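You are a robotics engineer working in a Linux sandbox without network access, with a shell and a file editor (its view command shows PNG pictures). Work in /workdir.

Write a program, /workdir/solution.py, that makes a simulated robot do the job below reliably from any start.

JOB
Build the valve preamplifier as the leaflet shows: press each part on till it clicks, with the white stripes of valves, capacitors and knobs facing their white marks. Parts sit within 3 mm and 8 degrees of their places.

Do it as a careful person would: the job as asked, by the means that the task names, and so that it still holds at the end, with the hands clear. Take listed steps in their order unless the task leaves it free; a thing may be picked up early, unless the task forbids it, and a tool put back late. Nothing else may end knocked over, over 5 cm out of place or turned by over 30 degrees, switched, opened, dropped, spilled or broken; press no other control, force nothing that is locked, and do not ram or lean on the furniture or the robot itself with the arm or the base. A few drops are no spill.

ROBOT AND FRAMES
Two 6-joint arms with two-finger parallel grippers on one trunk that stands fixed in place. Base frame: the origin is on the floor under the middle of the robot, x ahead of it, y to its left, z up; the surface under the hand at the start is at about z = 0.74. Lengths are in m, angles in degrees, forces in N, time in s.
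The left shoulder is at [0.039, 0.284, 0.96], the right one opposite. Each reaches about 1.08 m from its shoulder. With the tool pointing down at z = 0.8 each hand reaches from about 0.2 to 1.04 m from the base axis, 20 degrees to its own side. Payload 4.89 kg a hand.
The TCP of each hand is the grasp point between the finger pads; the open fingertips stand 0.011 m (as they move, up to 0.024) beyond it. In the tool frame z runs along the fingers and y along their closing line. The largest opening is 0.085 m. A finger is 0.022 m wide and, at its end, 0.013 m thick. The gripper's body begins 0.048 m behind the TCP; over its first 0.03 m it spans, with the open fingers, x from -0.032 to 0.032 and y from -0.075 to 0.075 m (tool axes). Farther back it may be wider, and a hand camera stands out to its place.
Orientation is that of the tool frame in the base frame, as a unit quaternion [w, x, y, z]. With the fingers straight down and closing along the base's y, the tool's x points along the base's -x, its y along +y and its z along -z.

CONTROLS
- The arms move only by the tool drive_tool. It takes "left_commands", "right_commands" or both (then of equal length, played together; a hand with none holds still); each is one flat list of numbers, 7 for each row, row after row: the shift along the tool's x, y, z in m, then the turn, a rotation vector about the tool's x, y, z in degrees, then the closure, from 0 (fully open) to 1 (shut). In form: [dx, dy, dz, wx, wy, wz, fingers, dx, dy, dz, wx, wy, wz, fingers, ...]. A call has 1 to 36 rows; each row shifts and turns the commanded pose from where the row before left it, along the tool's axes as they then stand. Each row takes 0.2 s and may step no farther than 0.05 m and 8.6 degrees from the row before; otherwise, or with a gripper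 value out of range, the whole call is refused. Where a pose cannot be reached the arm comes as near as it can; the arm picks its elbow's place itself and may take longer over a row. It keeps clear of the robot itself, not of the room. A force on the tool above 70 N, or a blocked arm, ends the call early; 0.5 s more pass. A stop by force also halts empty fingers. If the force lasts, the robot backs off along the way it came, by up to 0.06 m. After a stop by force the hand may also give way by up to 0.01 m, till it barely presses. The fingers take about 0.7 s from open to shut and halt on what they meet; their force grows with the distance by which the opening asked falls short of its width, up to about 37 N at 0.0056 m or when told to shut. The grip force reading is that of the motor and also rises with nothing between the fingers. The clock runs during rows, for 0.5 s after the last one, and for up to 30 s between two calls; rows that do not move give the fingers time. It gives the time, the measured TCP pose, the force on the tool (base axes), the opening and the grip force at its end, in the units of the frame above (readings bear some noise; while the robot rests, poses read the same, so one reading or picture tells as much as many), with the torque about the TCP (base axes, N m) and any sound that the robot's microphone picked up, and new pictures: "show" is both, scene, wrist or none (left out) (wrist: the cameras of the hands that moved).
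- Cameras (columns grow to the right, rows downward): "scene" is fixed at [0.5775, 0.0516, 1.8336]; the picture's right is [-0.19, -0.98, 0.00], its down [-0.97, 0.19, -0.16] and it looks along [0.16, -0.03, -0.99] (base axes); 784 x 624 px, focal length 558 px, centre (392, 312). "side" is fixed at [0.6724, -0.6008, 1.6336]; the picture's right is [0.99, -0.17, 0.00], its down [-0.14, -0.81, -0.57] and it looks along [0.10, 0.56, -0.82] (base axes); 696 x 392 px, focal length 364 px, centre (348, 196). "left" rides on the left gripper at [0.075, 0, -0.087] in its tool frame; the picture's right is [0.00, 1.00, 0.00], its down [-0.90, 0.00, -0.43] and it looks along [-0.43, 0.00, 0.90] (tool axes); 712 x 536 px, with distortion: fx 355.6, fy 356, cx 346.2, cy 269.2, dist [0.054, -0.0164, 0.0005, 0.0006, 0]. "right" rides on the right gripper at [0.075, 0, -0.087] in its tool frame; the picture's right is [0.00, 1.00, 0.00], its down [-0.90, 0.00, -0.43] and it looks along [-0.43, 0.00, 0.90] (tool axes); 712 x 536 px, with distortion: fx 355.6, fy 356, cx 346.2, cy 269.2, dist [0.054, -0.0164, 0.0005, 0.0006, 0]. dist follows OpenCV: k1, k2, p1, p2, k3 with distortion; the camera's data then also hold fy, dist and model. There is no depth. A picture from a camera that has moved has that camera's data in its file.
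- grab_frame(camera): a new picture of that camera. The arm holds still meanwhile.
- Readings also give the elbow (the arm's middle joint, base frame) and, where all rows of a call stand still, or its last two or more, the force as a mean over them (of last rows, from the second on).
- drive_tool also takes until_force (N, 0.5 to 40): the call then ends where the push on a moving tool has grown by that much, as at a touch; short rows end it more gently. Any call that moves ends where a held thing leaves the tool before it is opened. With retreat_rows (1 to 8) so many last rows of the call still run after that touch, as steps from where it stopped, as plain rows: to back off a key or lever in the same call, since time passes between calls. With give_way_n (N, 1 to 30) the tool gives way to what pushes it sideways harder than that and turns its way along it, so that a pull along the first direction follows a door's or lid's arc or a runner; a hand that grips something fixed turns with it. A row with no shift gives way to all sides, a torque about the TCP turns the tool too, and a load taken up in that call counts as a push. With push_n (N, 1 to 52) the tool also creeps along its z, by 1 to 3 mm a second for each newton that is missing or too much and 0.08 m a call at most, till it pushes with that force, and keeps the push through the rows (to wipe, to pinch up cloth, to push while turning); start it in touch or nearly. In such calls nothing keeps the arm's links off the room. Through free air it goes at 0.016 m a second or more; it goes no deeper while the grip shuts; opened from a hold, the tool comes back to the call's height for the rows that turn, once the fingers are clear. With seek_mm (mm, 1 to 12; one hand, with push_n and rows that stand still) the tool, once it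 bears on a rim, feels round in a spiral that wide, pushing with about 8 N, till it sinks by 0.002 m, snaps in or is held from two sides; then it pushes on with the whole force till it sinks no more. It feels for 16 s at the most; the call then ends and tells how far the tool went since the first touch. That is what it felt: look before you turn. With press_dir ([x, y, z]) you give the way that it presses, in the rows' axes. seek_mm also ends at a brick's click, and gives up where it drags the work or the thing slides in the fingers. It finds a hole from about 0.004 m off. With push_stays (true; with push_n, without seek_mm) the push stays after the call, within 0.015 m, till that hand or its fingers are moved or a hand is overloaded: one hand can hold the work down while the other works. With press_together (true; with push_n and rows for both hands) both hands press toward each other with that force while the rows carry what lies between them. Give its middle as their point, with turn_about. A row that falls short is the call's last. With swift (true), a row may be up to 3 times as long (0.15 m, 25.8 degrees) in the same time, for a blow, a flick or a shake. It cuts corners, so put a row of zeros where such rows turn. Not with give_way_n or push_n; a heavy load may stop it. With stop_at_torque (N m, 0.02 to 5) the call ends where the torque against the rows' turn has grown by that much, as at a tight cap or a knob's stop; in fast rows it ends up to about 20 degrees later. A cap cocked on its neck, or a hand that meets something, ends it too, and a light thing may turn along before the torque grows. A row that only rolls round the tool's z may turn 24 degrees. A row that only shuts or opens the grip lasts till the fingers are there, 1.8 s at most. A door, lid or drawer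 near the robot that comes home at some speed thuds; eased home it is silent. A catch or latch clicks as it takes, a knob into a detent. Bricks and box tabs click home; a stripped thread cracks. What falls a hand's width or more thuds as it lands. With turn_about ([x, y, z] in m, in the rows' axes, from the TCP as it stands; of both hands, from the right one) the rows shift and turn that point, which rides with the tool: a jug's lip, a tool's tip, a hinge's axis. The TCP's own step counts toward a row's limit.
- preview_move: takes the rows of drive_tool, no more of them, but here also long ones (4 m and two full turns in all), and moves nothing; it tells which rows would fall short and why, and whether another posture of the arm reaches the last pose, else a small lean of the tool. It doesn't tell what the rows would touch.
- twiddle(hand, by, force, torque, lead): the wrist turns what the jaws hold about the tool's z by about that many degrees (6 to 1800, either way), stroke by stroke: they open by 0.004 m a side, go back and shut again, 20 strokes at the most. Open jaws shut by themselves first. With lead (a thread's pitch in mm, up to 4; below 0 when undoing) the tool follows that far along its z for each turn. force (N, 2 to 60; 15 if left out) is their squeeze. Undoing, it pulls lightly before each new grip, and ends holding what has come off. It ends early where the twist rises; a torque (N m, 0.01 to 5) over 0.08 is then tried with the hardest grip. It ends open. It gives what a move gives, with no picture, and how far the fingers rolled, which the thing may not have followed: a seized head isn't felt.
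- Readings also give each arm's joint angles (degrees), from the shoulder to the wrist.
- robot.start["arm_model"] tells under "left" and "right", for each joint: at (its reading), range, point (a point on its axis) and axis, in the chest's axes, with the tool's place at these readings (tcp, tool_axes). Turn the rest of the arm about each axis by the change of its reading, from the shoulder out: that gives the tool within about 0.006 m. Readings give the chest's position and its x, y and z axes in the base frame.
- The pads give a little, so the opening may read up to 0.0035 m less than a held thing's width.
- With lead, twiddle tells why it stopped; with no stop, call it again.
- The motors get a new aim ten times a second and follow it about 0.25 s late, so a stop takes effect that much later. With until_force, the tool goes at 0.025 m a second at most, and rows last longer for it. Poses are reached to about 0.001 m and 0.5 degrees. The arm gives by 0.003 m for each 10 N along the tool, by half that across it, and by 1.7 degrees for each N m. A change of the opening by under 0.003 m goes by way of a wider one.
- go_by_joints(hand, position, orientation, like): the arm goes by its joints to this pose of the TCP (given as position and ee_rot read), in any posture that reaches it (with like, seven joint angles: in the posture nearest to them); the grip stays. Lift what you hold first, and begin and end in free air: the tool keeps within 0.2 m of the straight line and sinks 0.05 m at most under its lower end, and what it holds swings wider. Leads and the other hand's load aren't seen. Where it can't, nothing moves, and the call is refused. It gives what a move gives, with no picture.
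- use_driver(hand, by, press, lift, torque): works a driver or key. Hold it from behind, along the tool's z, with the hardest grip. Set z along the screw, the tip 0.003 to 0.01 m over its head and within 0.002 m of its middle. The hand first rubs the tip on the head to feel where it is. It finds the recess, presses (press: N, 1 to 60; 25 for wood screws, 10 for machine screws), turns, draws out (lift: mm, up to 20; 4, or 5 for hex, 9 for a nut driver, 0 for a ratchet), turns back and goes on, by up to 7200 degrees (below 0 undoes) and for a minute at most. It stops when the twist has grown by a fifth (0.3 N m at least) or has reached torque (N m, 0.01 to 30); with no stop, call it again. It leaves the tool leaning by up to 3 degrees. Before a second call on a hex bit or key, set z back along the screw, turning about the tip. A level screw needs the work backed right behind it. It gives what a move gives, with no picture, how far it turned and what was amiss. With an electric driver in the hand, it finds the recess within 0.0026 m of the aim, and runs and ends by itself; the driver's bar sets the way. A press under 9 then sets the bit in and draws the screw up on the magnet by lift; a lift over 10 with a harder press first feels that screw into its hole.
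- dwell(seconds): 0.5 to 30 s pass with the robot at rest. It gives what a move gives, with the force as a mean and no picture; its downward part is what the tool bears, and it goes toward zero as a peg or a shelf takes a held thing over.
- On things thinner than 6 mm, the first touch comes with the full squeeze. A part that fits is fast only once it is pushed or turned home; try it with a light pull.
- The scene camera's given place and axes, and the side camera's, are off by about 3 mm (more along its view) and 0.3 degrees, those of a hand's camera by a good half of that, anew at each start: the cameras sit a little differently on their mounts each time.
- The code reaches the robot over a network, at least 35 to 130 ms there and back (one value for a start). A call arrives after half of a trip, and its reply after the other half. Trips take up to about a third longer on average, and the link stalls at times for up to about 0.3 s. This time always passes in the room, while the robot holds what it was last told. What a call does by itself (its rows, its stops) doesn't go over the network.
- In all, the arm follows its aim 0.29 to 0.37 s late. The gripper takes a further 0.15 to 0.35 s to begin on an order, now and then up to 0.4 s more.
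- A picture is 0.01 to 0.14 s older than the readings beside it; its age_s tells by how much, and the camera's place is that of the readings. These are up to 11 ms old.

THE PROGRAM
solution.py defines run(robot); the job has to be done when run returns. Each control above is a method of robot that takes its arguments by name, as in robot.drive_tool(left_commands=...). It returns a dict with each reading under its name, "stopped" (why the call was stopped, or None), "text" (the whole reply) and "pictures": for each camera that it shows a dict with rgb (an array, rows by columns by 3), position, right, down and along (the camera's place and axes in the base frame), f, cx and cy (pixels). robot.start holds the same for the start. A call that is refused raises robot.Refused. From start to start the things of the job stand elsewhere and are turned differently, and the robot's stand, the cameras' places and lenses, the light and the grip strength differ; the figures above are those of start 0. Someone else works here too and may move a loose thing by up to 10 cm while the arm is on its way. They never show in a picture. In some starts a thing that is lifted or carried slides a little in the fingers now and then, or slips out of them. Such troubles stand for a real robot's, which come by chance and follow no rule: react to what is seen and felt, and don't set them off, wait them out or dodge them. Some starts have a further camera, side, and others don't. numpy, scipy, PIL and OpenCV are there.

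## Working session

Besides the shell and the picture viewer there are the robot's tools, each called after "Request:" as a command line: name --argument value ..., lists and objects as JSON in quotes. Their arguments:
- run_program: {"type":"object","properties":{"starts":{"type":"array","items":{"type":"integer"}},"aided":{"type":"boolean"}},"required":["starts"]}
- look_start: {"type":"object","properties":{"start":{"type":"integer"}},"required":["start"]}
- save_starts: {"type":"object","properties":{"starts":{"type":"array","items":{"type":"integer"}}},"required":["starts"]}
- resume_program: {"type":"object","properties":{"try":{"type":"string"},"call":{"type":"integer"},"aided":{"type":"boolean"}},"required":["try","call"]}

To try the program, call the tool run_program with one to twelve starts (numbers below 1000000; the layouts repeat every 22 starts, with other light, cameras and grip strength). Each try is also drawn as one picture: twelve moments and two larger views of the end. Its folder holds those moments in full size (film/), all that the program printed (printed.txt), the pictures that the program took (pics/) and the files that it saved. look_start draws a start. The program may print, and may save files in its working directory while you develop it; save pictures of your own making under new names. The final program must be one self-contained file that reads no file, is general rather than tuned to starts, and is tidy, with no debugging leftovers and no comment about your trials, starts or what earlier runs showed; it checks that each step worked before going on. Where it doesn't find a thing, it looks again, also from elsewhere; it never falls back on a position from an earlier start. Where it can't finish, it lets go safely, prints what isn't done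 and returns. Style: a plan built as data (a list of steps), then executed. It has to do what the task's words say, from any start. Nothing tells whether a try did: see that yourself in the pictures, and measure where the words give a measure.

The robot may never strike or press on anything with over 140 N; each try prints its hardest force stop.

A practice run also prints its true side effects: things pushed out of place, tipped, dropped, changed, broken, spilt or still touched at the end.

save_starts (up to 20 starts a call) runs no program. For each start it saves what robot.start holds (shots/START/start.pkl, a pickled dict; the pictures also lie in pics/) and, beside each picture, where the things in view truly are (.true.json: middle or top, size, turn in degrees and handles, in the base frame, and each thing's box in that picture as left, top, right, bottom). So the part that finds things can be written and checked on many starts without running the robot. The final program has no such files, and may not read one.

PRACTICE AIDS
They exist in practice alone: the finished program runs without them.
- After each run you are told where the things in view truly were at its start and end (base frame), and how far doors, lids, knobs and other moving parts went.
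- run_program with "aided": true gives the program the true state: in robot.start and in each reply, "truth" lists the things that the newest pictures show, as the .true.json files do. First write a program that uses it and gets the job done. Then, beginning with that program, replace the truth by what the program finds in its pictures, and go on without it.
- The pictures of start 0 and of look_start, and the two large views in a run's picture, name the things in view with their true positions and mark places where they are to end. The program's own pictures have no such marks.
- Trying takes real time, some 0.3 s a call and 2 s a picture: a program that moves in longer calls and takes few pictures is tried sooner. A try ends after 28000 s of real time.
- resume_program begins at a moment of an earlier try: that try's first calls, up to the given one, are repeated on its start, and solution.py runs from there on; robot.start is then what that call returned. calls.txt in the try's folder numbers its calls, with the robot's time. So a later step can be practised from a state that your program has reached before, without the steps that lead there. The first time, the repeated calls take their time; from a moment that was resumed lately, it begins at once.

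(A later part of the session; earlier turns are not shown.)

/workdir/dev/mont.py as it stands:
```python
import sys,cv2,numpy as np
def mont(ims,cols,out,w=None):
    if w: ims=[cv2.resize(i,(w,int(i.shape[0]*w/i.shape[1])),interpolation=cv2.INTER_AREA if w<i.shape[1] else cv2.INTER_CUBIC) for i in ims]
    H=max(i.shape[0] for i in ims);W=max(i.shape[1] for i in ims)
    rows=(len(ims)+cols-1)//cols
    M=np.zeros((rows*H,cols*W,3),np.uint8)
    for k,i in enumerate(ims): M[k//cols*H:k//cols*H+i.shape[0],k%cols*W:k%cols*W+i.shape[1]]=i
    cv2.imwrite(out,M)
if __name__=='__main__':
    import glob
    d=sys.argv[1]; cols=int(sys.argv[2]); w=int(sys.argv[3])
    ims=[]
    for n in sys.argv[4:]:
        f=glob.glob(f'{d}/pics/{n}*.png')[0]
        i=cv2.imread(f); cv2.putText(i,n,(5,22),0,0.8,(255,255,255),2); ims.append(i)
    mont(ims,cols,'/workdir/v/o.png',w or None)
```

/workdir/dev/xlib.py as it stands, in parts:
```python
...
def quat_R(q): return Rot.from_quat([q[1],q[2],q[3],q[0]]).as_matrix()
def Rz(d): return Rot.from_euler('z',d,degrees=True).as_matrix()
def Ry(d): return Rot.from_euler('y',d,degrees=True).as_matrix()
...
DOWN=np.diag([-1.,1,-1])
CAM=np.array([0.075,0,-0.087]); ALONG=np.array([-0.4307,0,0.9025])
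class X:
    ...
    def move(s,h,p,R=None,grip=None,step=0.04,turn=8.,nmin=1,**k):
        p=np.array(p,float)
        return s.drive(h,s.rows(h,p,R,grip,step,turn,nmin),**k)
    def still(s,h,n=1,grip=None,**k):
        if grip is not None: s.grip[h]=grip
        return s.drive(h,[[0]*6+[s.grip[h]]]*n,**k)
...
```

View /workdir/v/o1.png

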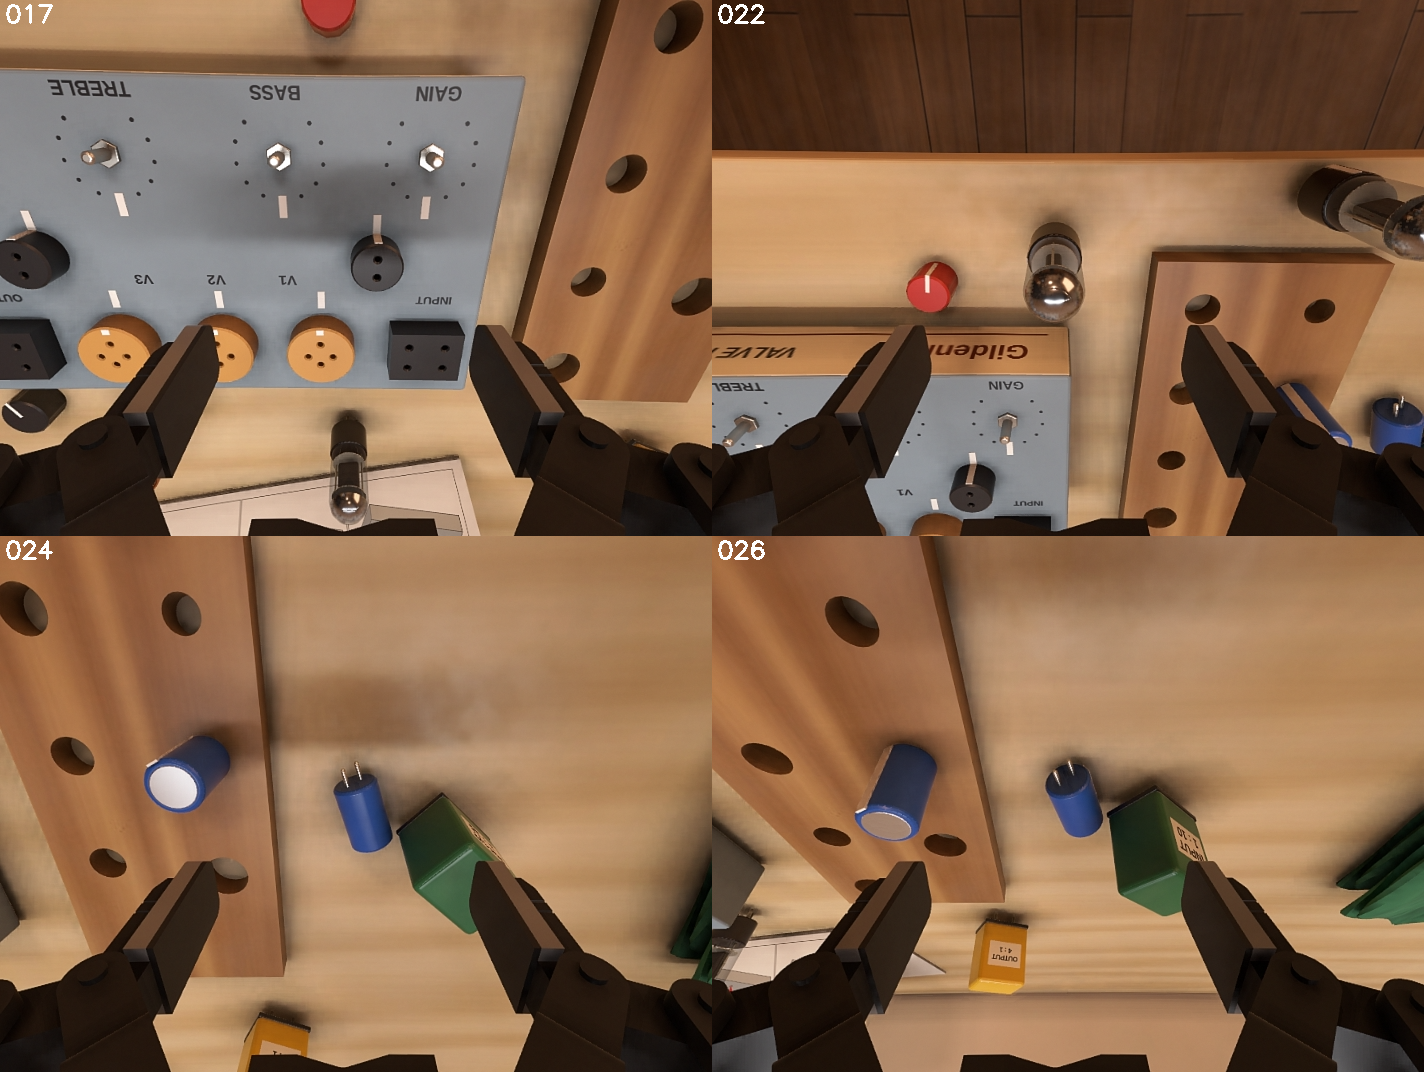

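View /workdir/v/o.png

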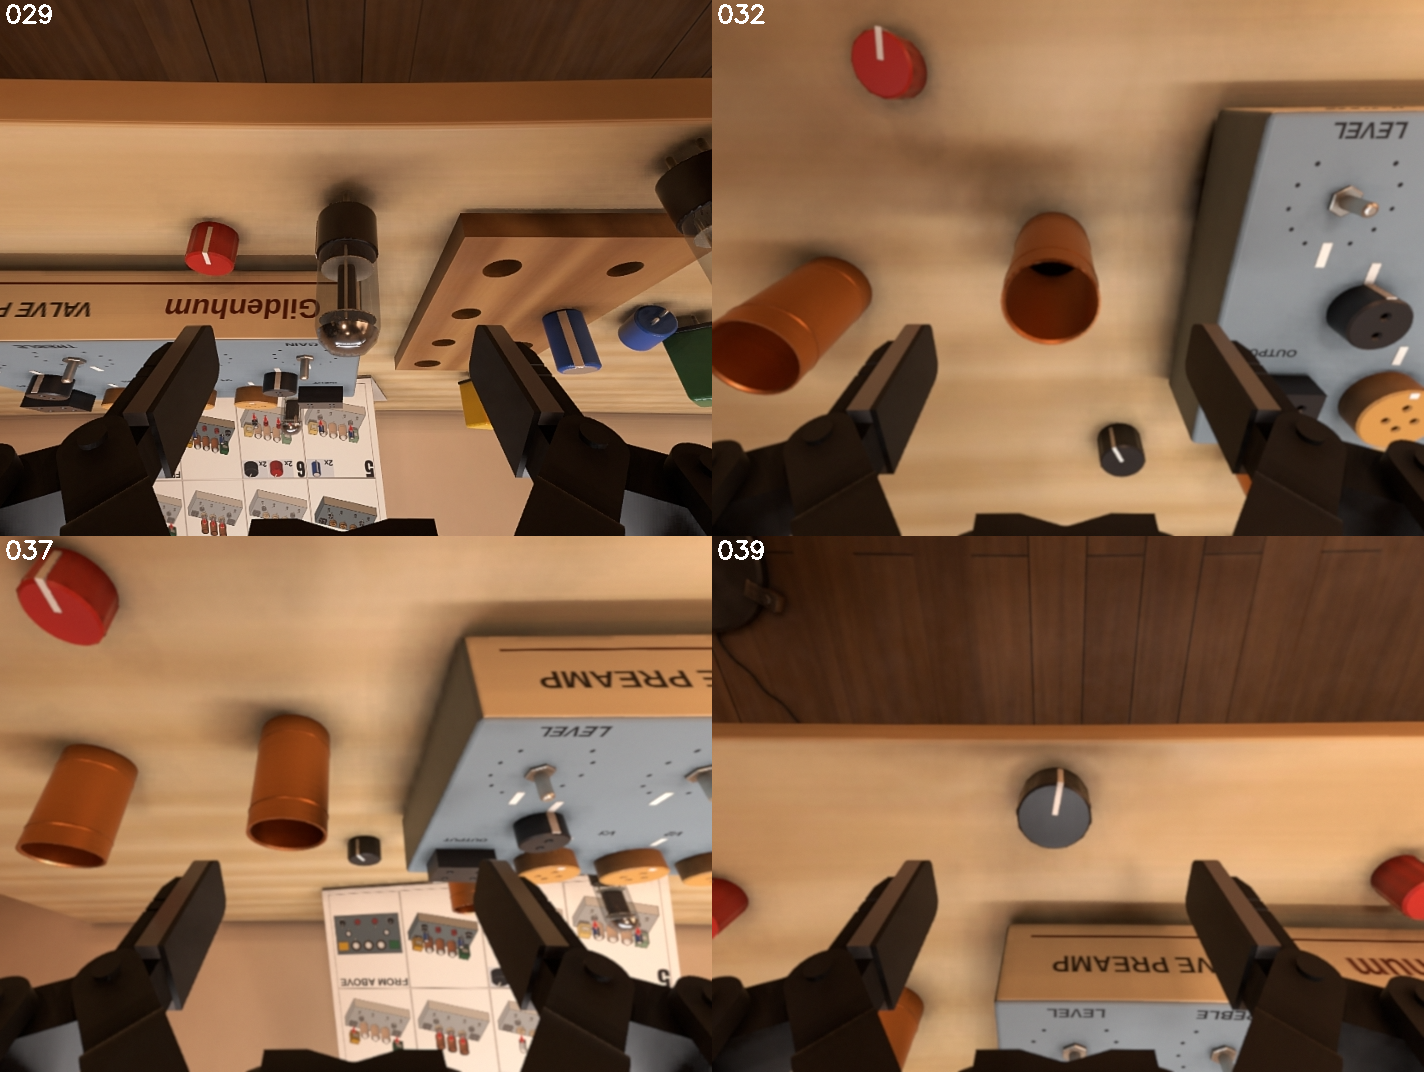

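View /workdir/v/o2.png

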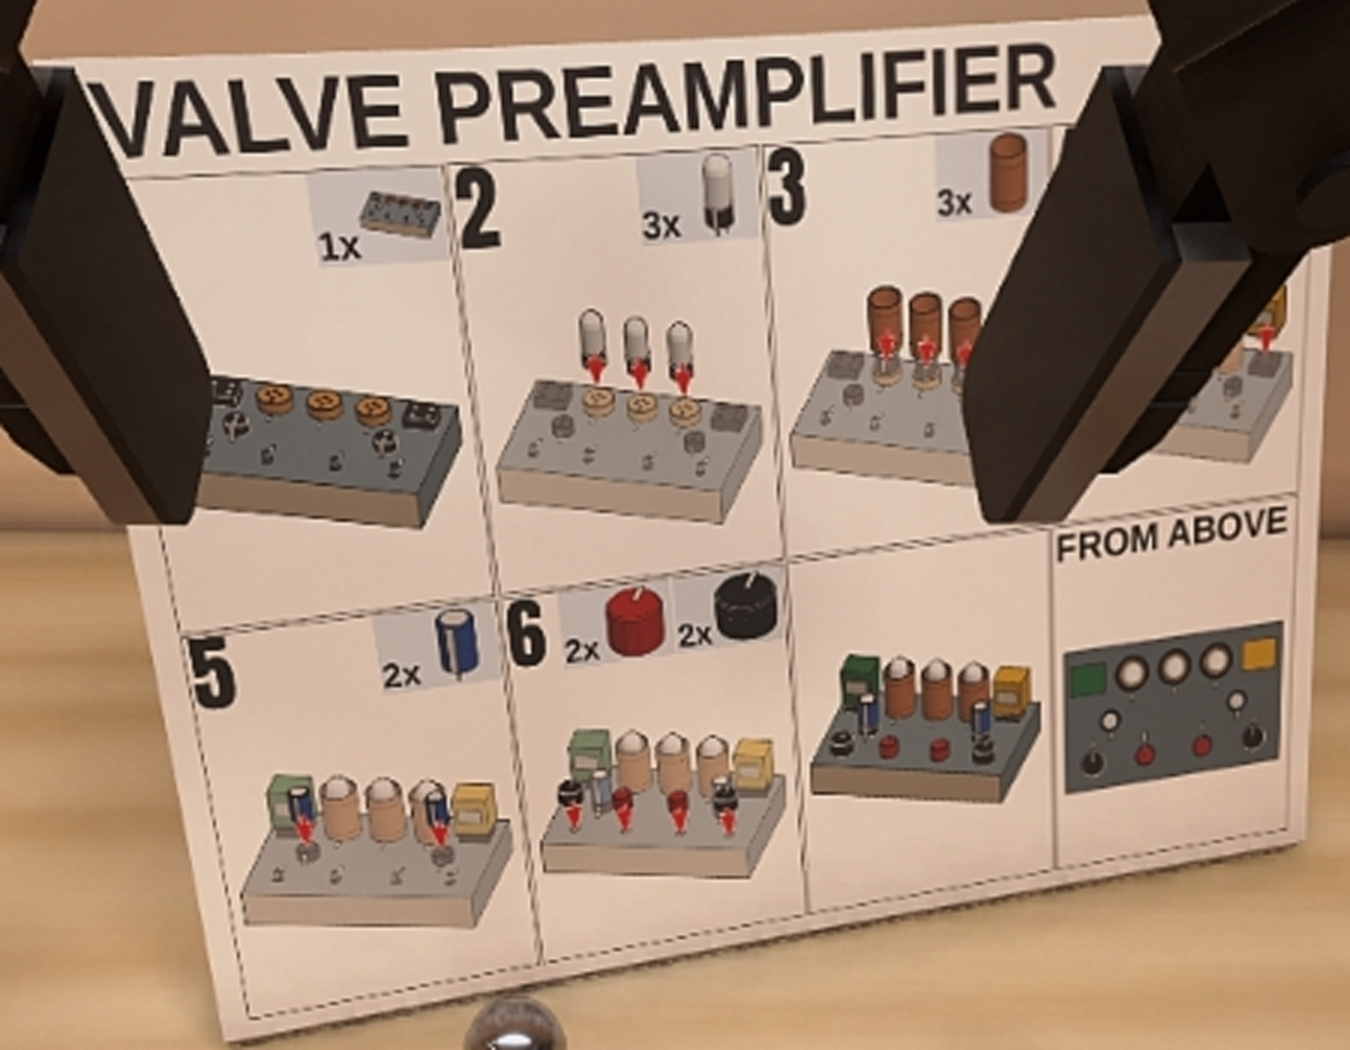

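```bash
cd /workdir; cat > dev/kin.py <<'E'
UPPER, FORE, WRIST, TOOL, OFFSET = 0.425, 0.392, 0.100, 0.242, 0.134
SIDE={'left':1.,'right':-1.}
def fk(h,q):
    s=SIDE[h]; q=np.radians(np.asarray(q,float)); q0,q1,q2,q3,q4,q5=np.moveaxis(q,-1,0)
    a=-s*q0; Z=np.array([0,0,1.])
    u=np.stack([np.cos(a),np.sin(a),0*a],-1); v=np.stack([-np.sin(a),np.cos(a),0*a],-1)
    d=lambda t: np.sin(t)[...,None]*u+np.cos(t)[...,None]*Z
    B=np.array([0.06,s*0.42,0.96])
    E=B+UPPER*d(q1); F=E+FORE*d(q1+q2); t=q1+q2-q3+np.pi/2
    a5=d(t); n=d(t+np.pi/2)
    W=F-s*OFFSET*v+WRIST*a5
    z=np.sin(q4)[...,None]*n-s*np.cos(q4)[...,None]*v
    y0=np.cross(z,-a5)
    b=-s*q5
    x=-np.cos(b)[...,None]*a5+np.sin(b)[...,None]*y0
    return W+TOOL*z,np.stack([x,np.cross(z,x),z],-1)
def ik(h,p,R):
    s=SIDE[h]; z=R[...,2]; W=p-TOOL*z-np.array([0.06,s*0.42,0.96])
    r=np.hypot(W[...,0],W[...,1]); a=np.arctan2(W[...,1],W[...,0])+np.arcsin(np.clip(s*OFFSET/r,-1,1))
    u=np.stack([np.cos(a),np.sin(a),0*a],-1); v=np.stack([-np.sin(a),np.cos(a),0*a],-1)
    a5=np.cross(z,v); a5/=np.linalg.norm(a5,axis=-1,keepdims=True)
    F=W-WRIST*a5; fu=(F*u).sum(-1); fz=F[...,2]
    c=(fu**2+fz**2-UPPER**2-FORE**2)/(2*UPPER*FORE); q2=np.arccos(np.clip(c,-1,1))
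    q1=np.arctan2(fu,fz)-np.arctan2(FORE*np.sin(q2),UPPER+FORE*np.cos(q2))
    t=np.arctan2(-a5[...,2],(a5*u).sum(-1))+np.pi/2
    q3=q1+q2+np.pi/2-t
    q4=np.arccos(np.clip(-s*(z*v).sum(-1),-1,1))
    y0=np.cross(z,-a5); x=R[...,0]
    q5=-s*np.arctan2((x*y0).sum(-1),-(x*a5).sum(-1))
    return np.degrees(np.stack([-s*a,q1,q2,q3,q4,q5],-1))
E
cat > /tmp/t.py <<'E'
exec(open('dev/xlib.py').read()); exec(open('dev/kin.py').read())
for s in (0,5,13):
    d=pickle.load(open(f'shots/{s}/start.pkl','rb'))
    for h in SIDE:
        q=np.delete(d[h+'_joint angles'],2); p,R=fk(h,q)
        print(h,q,np.round(p-d[h+'_position'],4),np.abs(R-quat_R(d[h+'_ee_rot'])).max().round(3),ik(h,np.array(d[h+'_position']),quat_R(d[h+'_ee_rot'])).round(1))
print(ik('left',np.array([0.6225, 0.0877, 0.8355]),DOWN@Ry(-35)).round(1),[23.7, 33.3, 0.0, 115.3, 181.1, 103.4, 19.8])
print(ik('right',np.array([0.7268, -0.2503, 0.8609]),DOWN@Ry(-35)).round(1),[3.8, 32.3, 0.0, 112.1, 179.5, 92.2, 3.0])
E
python3 /tmp/t.py
```

```text
left [  8.8   0.5 103.6 104.1  90.    8.7] [-0.0005 -0.0001 -0.0001] 0.0 [  8.8   0.6 103.5 104.1  90.    8.7]
right [  0.9  11.   95.9 106.9  90.    0.9] [0.0001 0.0002 0.0002] 0.0 [  0.9  11.   95.9 106.9  90.    0.9]
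left [  7.   20.6  84.9 105.5  90.    7. ] [ 0.0003  0.0008 -0.0004] 0.002 [  7.1  20.6  84.9 105.4  90.    7. ]
right [-6.8  1.5 93.5 94.9 90.  -6.8] [-0.      0.0004 -0.0005] 0.002 [-6.8  1.4 93.5 95.  90.  -6.7]
left [-45.8 -18.8 108.4  89.7  90.  -45.8] [-0.      0.0007  0.0001] 0.001 [-45.7 -18.8 108.4  89.6  90.  -45.7]
right [ -6.7  14.4  94.2 108.6  90.2  -6.8] [-0.0002  0.0008 -0.0006] 0.002 [ -6.8  14.3  94.2 108.7  90.2  -6.8]
[ 23.7  33.4 115.3 181.4 103.3  19.8] [23.7, 33.3, 0.0, 115.3, 181.1, 103.4, 19.8]
[  3.8  32.2 111.9 179.1  92.2   3.1] [3.8, 32.3, 0.0, 112.1, 179.5, 92.2, 3.0]
```

```bash
cd /workdir; cat > dev/x2.py <<'E'
def run(robot):
    x=X(robot); D=[]
    def snap(c,tag):
        r=x.snap(c); D.append((tag,r['pictures'][c],{k:v for k,v in x.last.items() if k not in('pictures','truth','text','arm_model')}))
    def pr(tag,h): print(tag,x.last[h+'_position'],x.last[h+'_ee_rot'],x.last[h+'_width'],x.last[h+'_grasp_force'],x.last[h+'_contact_force'],x.last['clock'])
    # right hand down, left camera looks at it from the side
    x.move('right',[0.60,-0.12,1.0],DOWN); pr('moved','right')
    for i in range(3): x.still('right'); pr('still','right')
    r=robot.dwell(seconds=1); x.last=r; pr('dwell','right')
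    Rl=Rz(-60)@DOWN@Ry(-64.5)
    cam=np.array([0.60,-0.12,1.10])-Rz(-60)@np.array([0.36,0,0])
    p=cam-Rl@CAM; print(ik('left',p,Rl))
    x.move('left',p,Rl); pr('left','left')
    x.move('right',[0.60,-0.12,1.0],Rz(-60)@DOWN)
    for g in (0,0.25,0.5,0.75,1.0):
        x.still('right',grip=g); pr('grip %.2f'%g,'right'); snap('left','gy%.2f'%g); snap('right','own%.2f'%g)
    x.move('right',[0.60,-0.12,1.0],Rz(30)@DOWN,grip=0.5); snap('left','gx')
    x.move('right',[0.60,-0.12,1.0],Rz(120)@DOWN,grip=0.5); snap('left','gy_back')
    x.move('right',[0.45,-0.45,1.05],DOWN,grip=0)
    x.move('left',[0.6,0.2,1.05],DOWN)
    for tgt,yaw,tilt,dist in [([0.81,-0.05,0.79],0,-10,0.30),([0.81,-0.05,0.79],-90,-15,0.30),([0.81,-0.05,0.79],-45,-30,0.27),([0.79,0.04,0.79],0,0,0.19),([0.81,0.04,0.79],-90,0,0.19),([0.81,0.04,0.79],-150,0,0.19),([0.80,0.05,0.79],60,0,0.19),([0.79,-0.08,0.79],-30,-15,0.19),([0.79,-0.14,0.79],-60,-25,0.20),([0.80,0.04,0.79],-20,-40,0.2),([0.80,0.22,0.76],0,15,0.3),([0.80,0.22,0.76],90,0,0.3)]:
        R=Rz(yaw)@DOWN@Ry(tilt); p=np.array(tgt)-R@ALONG*dist-R@CAM
        print(tgt,yaw,tilt,ik('left',p,R).round(0))
        x.move('left',p,R); x.still('left'); print(p.round(4)); pr('v','left'); snap('left','ch')
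    pickle.dump(D,open('d.pkl','wb'))
E
cat dev/xlib.py dev/kin.py dev/x2.py > solution.py
```

```text
(no output)
```

Request:
run_program --starts '[0]'

```text
start 0: the program ran to its end; ended at 79 s after 64 calls; force stops 0; side effects: none; picture: runs/004_start0/film.png
truly, at the start (base frame, m): preamp chassis middle [0.809, -0.052, 0.774], turned -90.0 degrees; valve middle [0.658, 0.089, 0.78], turned 4.0 degrees; valve shield middle [0.959, -0.129, 0.774], turned 29.0 degrees; valve middle [0.627, 0.238, 0.78], turned -76.0 degrees; valve shield middle [0.821, -0.421, 0.774], turned 77.0 degrees; valve middle [0.987, 0.022, 0.78], turned 98.0 degrees; valve shield middle [0.793, -0.284, 0.774], turned -43.0 degrees; transformer middle [0.822, 0.392, 0.774], turned -134.0 degrees; transformer middle [1.016, 0.273, 0.774], turned -116.0 degrees; capacitor middle [0.801, 0.341, 0.754], turned 106.0 degrees; capacitor middle [0.771, 0.254, 0.771], turned -61.0 degrees; large knob middle [0.957, -0.233, 0.75], turned 116.0 degrees; small knob middle [0.686, 0.012, 0.75], turned 82.0 degrees; small knob middle [0.7, -0.357, 0.75], turned 82.0 degrees; large knob middle [0.641, -0.173, 0.75], turned 81.0 degrees; valve board middle [0.805, 0.217, 0.748], turned -91.0 degrees
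truly, at the end (base frame, m): preamp chassis middle [0.809, -0.052, 0.774], turned -90.0 degrees; valve middle [0.658, 0.089, 0.78], turned 4.0 degrees; valve shield middle [0.959, -0.129, 0.774], turned 29.0 degrees; valve middle [0.627, 0.238, 0.78], turned -76.0 degrees; valve shield middle [0.821, -0.421, 0.774], turned 77.0 degrees; valve middle [0.987, 0.022, 0.78], turned 98.0 degrees; valve shield middle [0.793, -0.284, 0.774], turned -43.0 degrees; transformer middle [0.822, 0.392, 0.774], turned -134.0 degrees; transformer middle [1.016, 0.273, 0.774], turned -116.0 degrees; capacitor middle [0.801, 0.341, 0.754], turned 106.0 degrees; capacitor middle [0.771, 0.254, 0.771], turned -61.0 degrees; large knob middle [0.957, -0.233, 0.75], turned 116.0 degrees; small knob middle [0.686, 0.012, 0.75], turned 82.0 degrees; small knob middle [0.7, -0.357, 0.75], turned 82.0 degrees; large knob middle [0.641, -0.173, 0.75], turned 81.0 degrees; valve board middle [0.805, 0.217, 0.748], turned -91.0 degrees
.0, 0.501, 0.866, -0.001] 0.0852 0.0 [-0.7, -0.2, 0.3] 12.9
grip 0.25 [0.6004, -0.1189, 1.0008] [0.0, 0.501, 0.866, -0.001] 0.0645 0.0 [0.4, 0.2, -0.2] 14.5
grip 0.50 [0.6004, -0.1189, 1.0008] [0.0, 0.501, 0.866, -0.001] 0.0424 0.0 [0.0, -0.3, 0.2] 16.4
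grip 0.75 [0.6004, -0.1189, 1.0008] [0.0, 0.501, 0.866, -0.001] 0.021 0.0 [0.5, -0.3, -0.5] 18.0
grip 1.00 [0.6004, -0.1189, 1.0008] [0.0, 0.501, 0.866, -0.001] 0.0 27.5 [0.0, 0.2, 0.0] 19.7
[0.81, -0.05, 0.79] 0 -10 [ 27.  43.  60. 112.  95.  27.]
[ 0.7247 -0.05    0.9615]
v [0.7265, -0.0488, 0.9612] [0.086, 0.0, 0.996, 0.002] 0.0853 0.0 [-0.4, 0.5, -0.8] 36.8
[0.81, -0.05, 0.79] -90 -15 [ 13.  47.  52. 103.  75. -77.]
[0.81   0.0499 0.9535]
v [0.8096, 0.0501, 0.9525] [0.093, 0.7, 0.702, -0.093] 0.0853 0.1 [0.6, 0.8, 0.9] 41.2
[0.81, -0.05, 0.79] -45 -30 [ 16.  35.  92. 154.  76. -26.]
[0.7293 0.0307 0.905 ]
v [0.7299, 0.0301, 0.9057] [0.241, 0.368, 0.893, -0.099] 0.0853 0.0 [0.2, 0.3, 0.4] 44.3
[0.79, 0.04, 0.79] 0 0 [ 18.  51.  56. 106.  90.  18.]
[0.7832 0.04   0.8745]
v [0.7823, 0.0403, 0.874] [0.001, 0.003, 1.0, 0.003] 0.0853 0.2 [-0.1, 0.3, -0.9] 47.7
[0.81, 0.04, 0.79] -90 0 [ 17.  54.  49. 103.  90. -73.]
[0.81   0.0468 0.8745]
v [0.8096, 0.0471, 0.8741] [0.0, 0.706, 0.708, -0.001] 0.0853 0.0 [-0.2, -0.2, 0.5] 52.0
[0.81, 0.04, 0.79] -150 0 [  17.   56.   47.  102.   90. -133.]
[0.8159 0.0434 0.8745]
v [0.817, 0.0436, 0.8734] [-0.001, 0.965, 0.26, -0.001] 0.0853 0.1 [0.3, -0.3, -0.4] 55.7
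[0.8, 0.05, 0.79] 60 0 [ 18.  53.  52. 105.  90.  78.]
[0.7966 0.0441 0.8745]
v [0.811, 0.0427, 0.8747] [-0.002, 0.994, -0.113, -0.001] 0.0853 0.2 [0.9, 0.3, 0.1] 58.8
[0.79, -0.08, 0.79] -30 -15 [ 25.  50.  63. 128.  89.  -5.]
[ 0.7653 -0.0658  0.8698]
v [0.7655, -0.0654, 0.8702] [0.128, 0.256, 0.957, -0.033] 0.0853 0.0 [0.1, -0.4, 0.5] 64.9
[0.79, -0.14, 0.79] -60 -25 [ 23.  50.  67. 137.  75. -34.]
[ 0.7652 -0.097   0.87  ]
v [0.7648, -0.0972, 0.8705] [0.188, 0.488, 0.846, -0.109] 0.0853 0.0 [-0.6, -0.6, -0.6] 67.7
[0.8, 0.04, 0.79] -20 -40 [ 17.  40. 101. 182.  88.  -2.]
[0.7355 0.0635 0.8545]
v [0.7355, 0.0621, 0.8538] [0.335, 0.164, 0.926, -0.06] 0.0853 0.1 [0.9, -0.1, -0.6] 70.8
[0.8, 0.22, 0.76] 0 15 [ 5. 50. 44. 79. 89.  5.]
[0.7952 0.22   0.9515]
v [0.7944, 0.2217, 0.951] [-0.13, -0.001, 0.992, -0.003] 0.0853 0.1 [0.3, -0.8, -0.7] 74.3
[0.8, 0.22, 0.76] 90 0 [  9.  43.  60. 103.  90.  99.]
[0.8    0.1658 0.9438]
v [0.8003, 0.1655, 0.9439] [-0.001, 0.707, -0.707, -0.001] 0.0853 0.1 [-0.4, 0.1, -0.2] 78.7
```

```bash
cd /workdir; head -12 runs/004_start0/printed.txt; ls runs/004_start0; python3 - <<'E'
import pickle,cv2,sys
sys.path.insert(0,'dev')
from mont import mont
D=pickle.load(open('runs/004_start0/d.pkl','rb'))
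I={t:p['rgb'][...,::-1] for t,p,_ in D}
mont([cv2.convertScaleAbs(I[k][:,150:560],alpha=1.6) for k in ['gy0.00','gy0.50','gy1.00','gx']],4,'v/o.png')
E
```

```text
moved [0.5998, -0.1202, 0.9991] [0.0, 0.0, 1.0, -0.001] 0.0852 0.0 [-0.6, 0.0, 0.3] 1.8
still [0.6, -0.1207, 0.9992] [0.0, 0.0, 1.0, 0.0] 0.0852 0.1 [0.2, -0.6, -0.1] 2.8
still [0.6, -0.1207, 0.9992] [0.0, 0.0, 1.0, 0.0] 0.0852 0.2 [-0.8, -0.1, 0.0] 3.9
still [0.6, -0.1207, 0.9992] [0.0, 0.0, 1.0, 0.0] 0.0852 0.0 [-0.6, -0.5, -1.0] 4.8
dwell [0.6, -0.1207, 0.9992] [0.0, 0.0, 1.0, 0.0] 0.0852 0.1 [0.2, 1.1, 0.0] 6.4
[  0.19367645 -12.37462569 135.33319683 169.47548309  38.72735354
 -36.49699601]
left [0.475, 0.0959, 1.1303] [0.463, 0.423, 0.733, -0.264] 0.0853 0.1 [0.5, -0.3, 0.6] 9.4
grip 0.00 [0.6004, -0.1189, 1.0008] [0.0, 0.501, 0.866, -0.001] 0.0852 0.0 [-0.7, -0.2, 0.3] 12.9
grip 0.25 [0.6004, -0.1189, 1.0008] [0.0, 0.501, 0.866, -0.001] 0.0645 0.0 [0.4, 0.2, -0.2] 14.5
grip 0.50 [0.6004, -0.1189, 1.0008] [0.0, 0.501, 0.866, -0.001] 0.0424 0.0 [0.0, -0.3, 0.2] 16.4
grip 0.75 [0.6004, -0.1189, 1.0008] [0.0, 0.501, 0.866, -0.001] 0.021 0.0 [0.5, -0.3, -0.5] 18.0
calls.txt
d.pkl
film
film.png
pics
printed.txt
solution.py
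```

View /workdir/v/o.png

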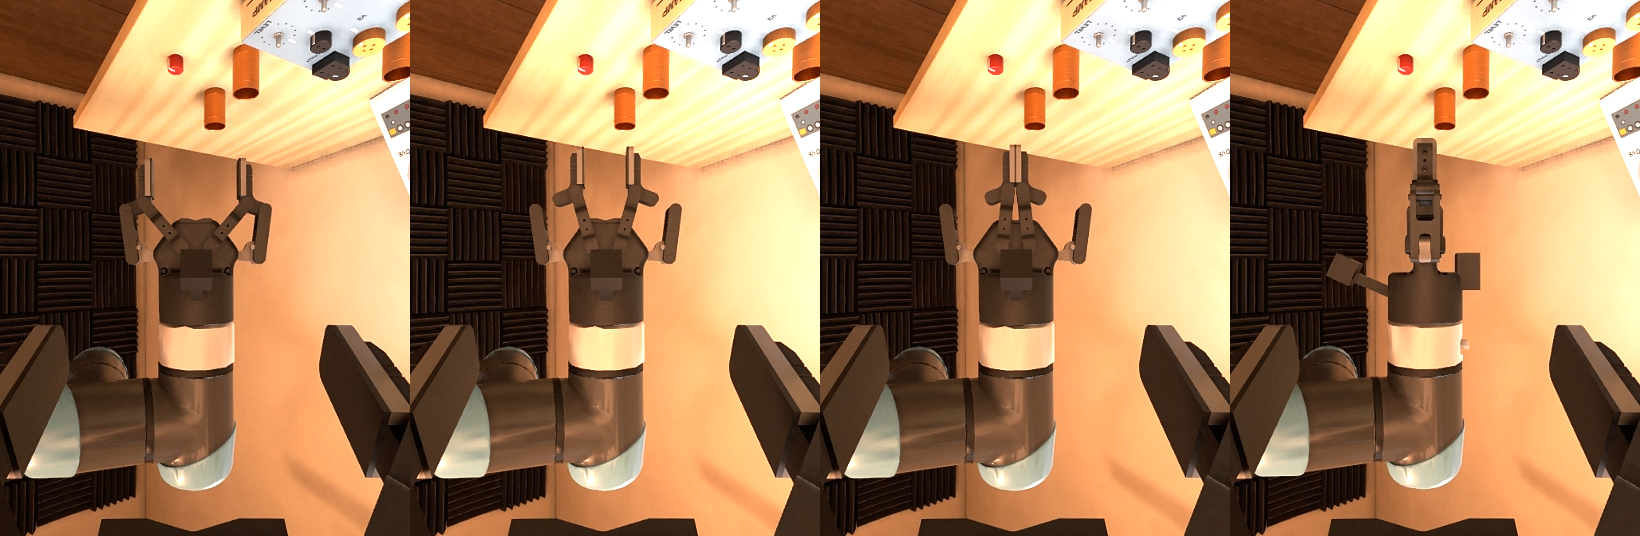

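```bash
cd /workdir; cat > dev/cam.py <<'E'
import numpy as np,cv2
def project(c,P):
    d=P-c['position']; x=d@c['right']; y=d@c['down']; z=d@c['along']
    x=x/z;y=y/z
    if 'dist' in c:
        k1,k2,p1,p2,k3=c['dist']; r=x*x+y*y; g=1+r*(k1+r*(k2+r*k3))
        x,y=x*g+2*p1*x*y+p2*(r+2*x*x),y*g+p1*(r+2*y*y)+2*p2*x*y
    return np.stack([c['cx']+c['f']*x,c['cy']+c.get('fy',c['f'])*y],-1)
def rect(c,o,ex,ey,xr,yr,res):
    xs=np.arange(xr[0],xr[1],res);ys=np.arange(yr[0],yr[1],res)
    P=o+xs[None,:,None]*np.array(ex)+ys[:,None,None]*np.array(ey)
    uv=project(c,P).astype(np.float32)
    return cv2.remap(np.ascontiguousarray(c['rgb'][...,::-1]),uv[...,0]-0.5,uv[...,1]-0.5,cv2.INTER_CUBIC)
def grid(im,xr,yr,res,step=0.01,col=(0,255,0)):
    o=im.copy()
    for v in np.arange(np.ceil(xr[0]/step),xr[1]/step)*step:
        x=int(round((v-xr[0])/res)); cv2.line(o,(x,0),(x,o.shape[0]),col,1)
    for v in np.arange(np.ceil(yr[0]/step),yr[1]/step)*step:
        y=int(round((v-yr[0])/res)); cv2.line(o,(0,y),(o.shape[1],y),col,1)
    o=cv2.addWeighted(o,0.3,im,0.7,0)
    for v in np.arange(np.ceil(xr[0]/step/2),xr[1]/step/2)*step*2:
        cv2.putText(o,'%d'%round(v*1000),(int((v-xr[0])/res)-10,10),0,0.35,(255,0,255),1)
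    for v in np.arange(np.ceil(yr[0]/step/2),yr[1]/step/2)*step*2:
        cv2.putText(o,'%d'%round(v*1000),(0,int((v-yr[0])/res)+4),0,0.35,(255,0,255),1)
    return o
E
python3 - <<'E'
import sys;sys.path.insert(0,'dev')
from cam import *; from xlib import *; from mont import mont
D=pickle.load(open('runs/004_start0/d.pkl','rb'))
ims=[]
for t,p,l in D:
    if t in ['gy0.00','gy0.50','gy0.75','gx']:
        R=quat_R(l['right_ee_rot']); o=np.array(l['right_position'])
        xr=(-0.09,0.09) if t!='gx' else (-0.08,0.12);yr=(-0.17,0.035);res=0.0004
        ims.append(grid(cv2.convertScaleAbs(rect(p,o,R[:,1] if t!='gx' else R[:,0],R[:,2],xr,yr,res),alpha=2),xr,yr,res))
cv2.imwrite('v/o.png',np.hstack(ims))
E
```

```text
(no output)
```

View /workdir/v/o.png

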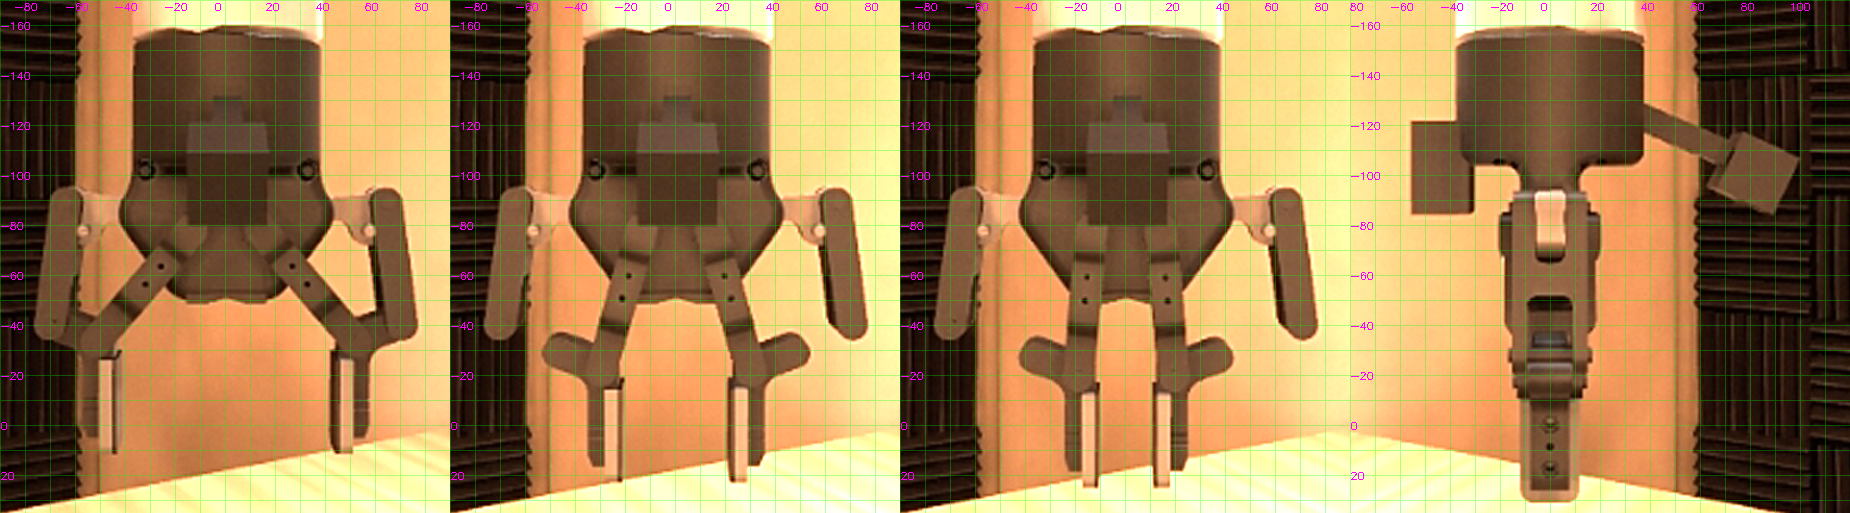

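```bash
cd /workdir; python3 - <<'E'
import sys;sys.path.insert(0,'dev')
from cam import *; from xlib import *; from mont import mont
D=[d for d in pickle.load(open('runs/004_start0/d.pkl','rb')) if d[0]=='ch']
o=np.array([0.809,-0.052,0.79]);ex=np.array([0,-1.,0]);ey=np.array([-1.,0,0])
xr=(-0.16,0.16);yr=(-0.1,0.1)
for z in np.arange(0.78,0.797,0.002):
    o[2]=z
    a=[cv2.cvtColor(rect(D[i][1],o,ex,ey,(-0.12,-0.0),(0.06,0.088),0.0003),6).astype(float) for i in (0,1,2,3,9)]
    a=[x-cv2.GaussianBlur(x,(0,0),8) for x in a]
    print(round(z,3),[np.round(cv2.phaseCorrelate(a[0],b)[0],1)*0.3 for b in a[1:]])
o[2]=0.79
cv2.imwrite('v/o.png',grid(rect(D[0][1],o,ex,ey,xr,yr,0.0002),xr,yr,0.0002))
E
```

```text
0.78 [array([12.36, 12.24]), array([13.98, -1.26]), array([7.14, 3.96]), array([-0.18,  0.09])]
0.782 [array([10.68, 10.83]), array([12.  , -1.02]), array([6.24, 3.42]), array([ 0.15, -8.34])]
0.784 [array([8.85, 9.09]), array([10.2 , -0.81]), array([5.28, 2.94]), array([ 0.18, -7.17])]
0.786 [array([7.17, 7.68]), array([ 8.4 , -0.54]), array([4.35, 2.46]), array([-0.57, -5.55])]
0.788 [array([5.52, 6.27]), array([ 0.45, -0.21]), array([3.3 , 1.89]), array([11.46, -6.09])]
0.79 [array([3.78, 4.83]), array([ 4.74, -0.06]), array([2.22, 1.44]), array([ 0.09, -0.69])]
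0.792 [array([ 0.24, -1.62]), array([2.37, 0.21]), array([1.2 , 0.96]), array([ 4.92, -2.49])]
0.794 [array([0.36, 1.83]), array([0.45, 0.36]), array([0.39, 0.42]), array([ 0.39, -0.63])]
0.796 [array([-1.2 ,  0.48]), array([-1.2 ,  0.63]), array([-0.45, -0.09]), array([-1.53,  1.08])]
```

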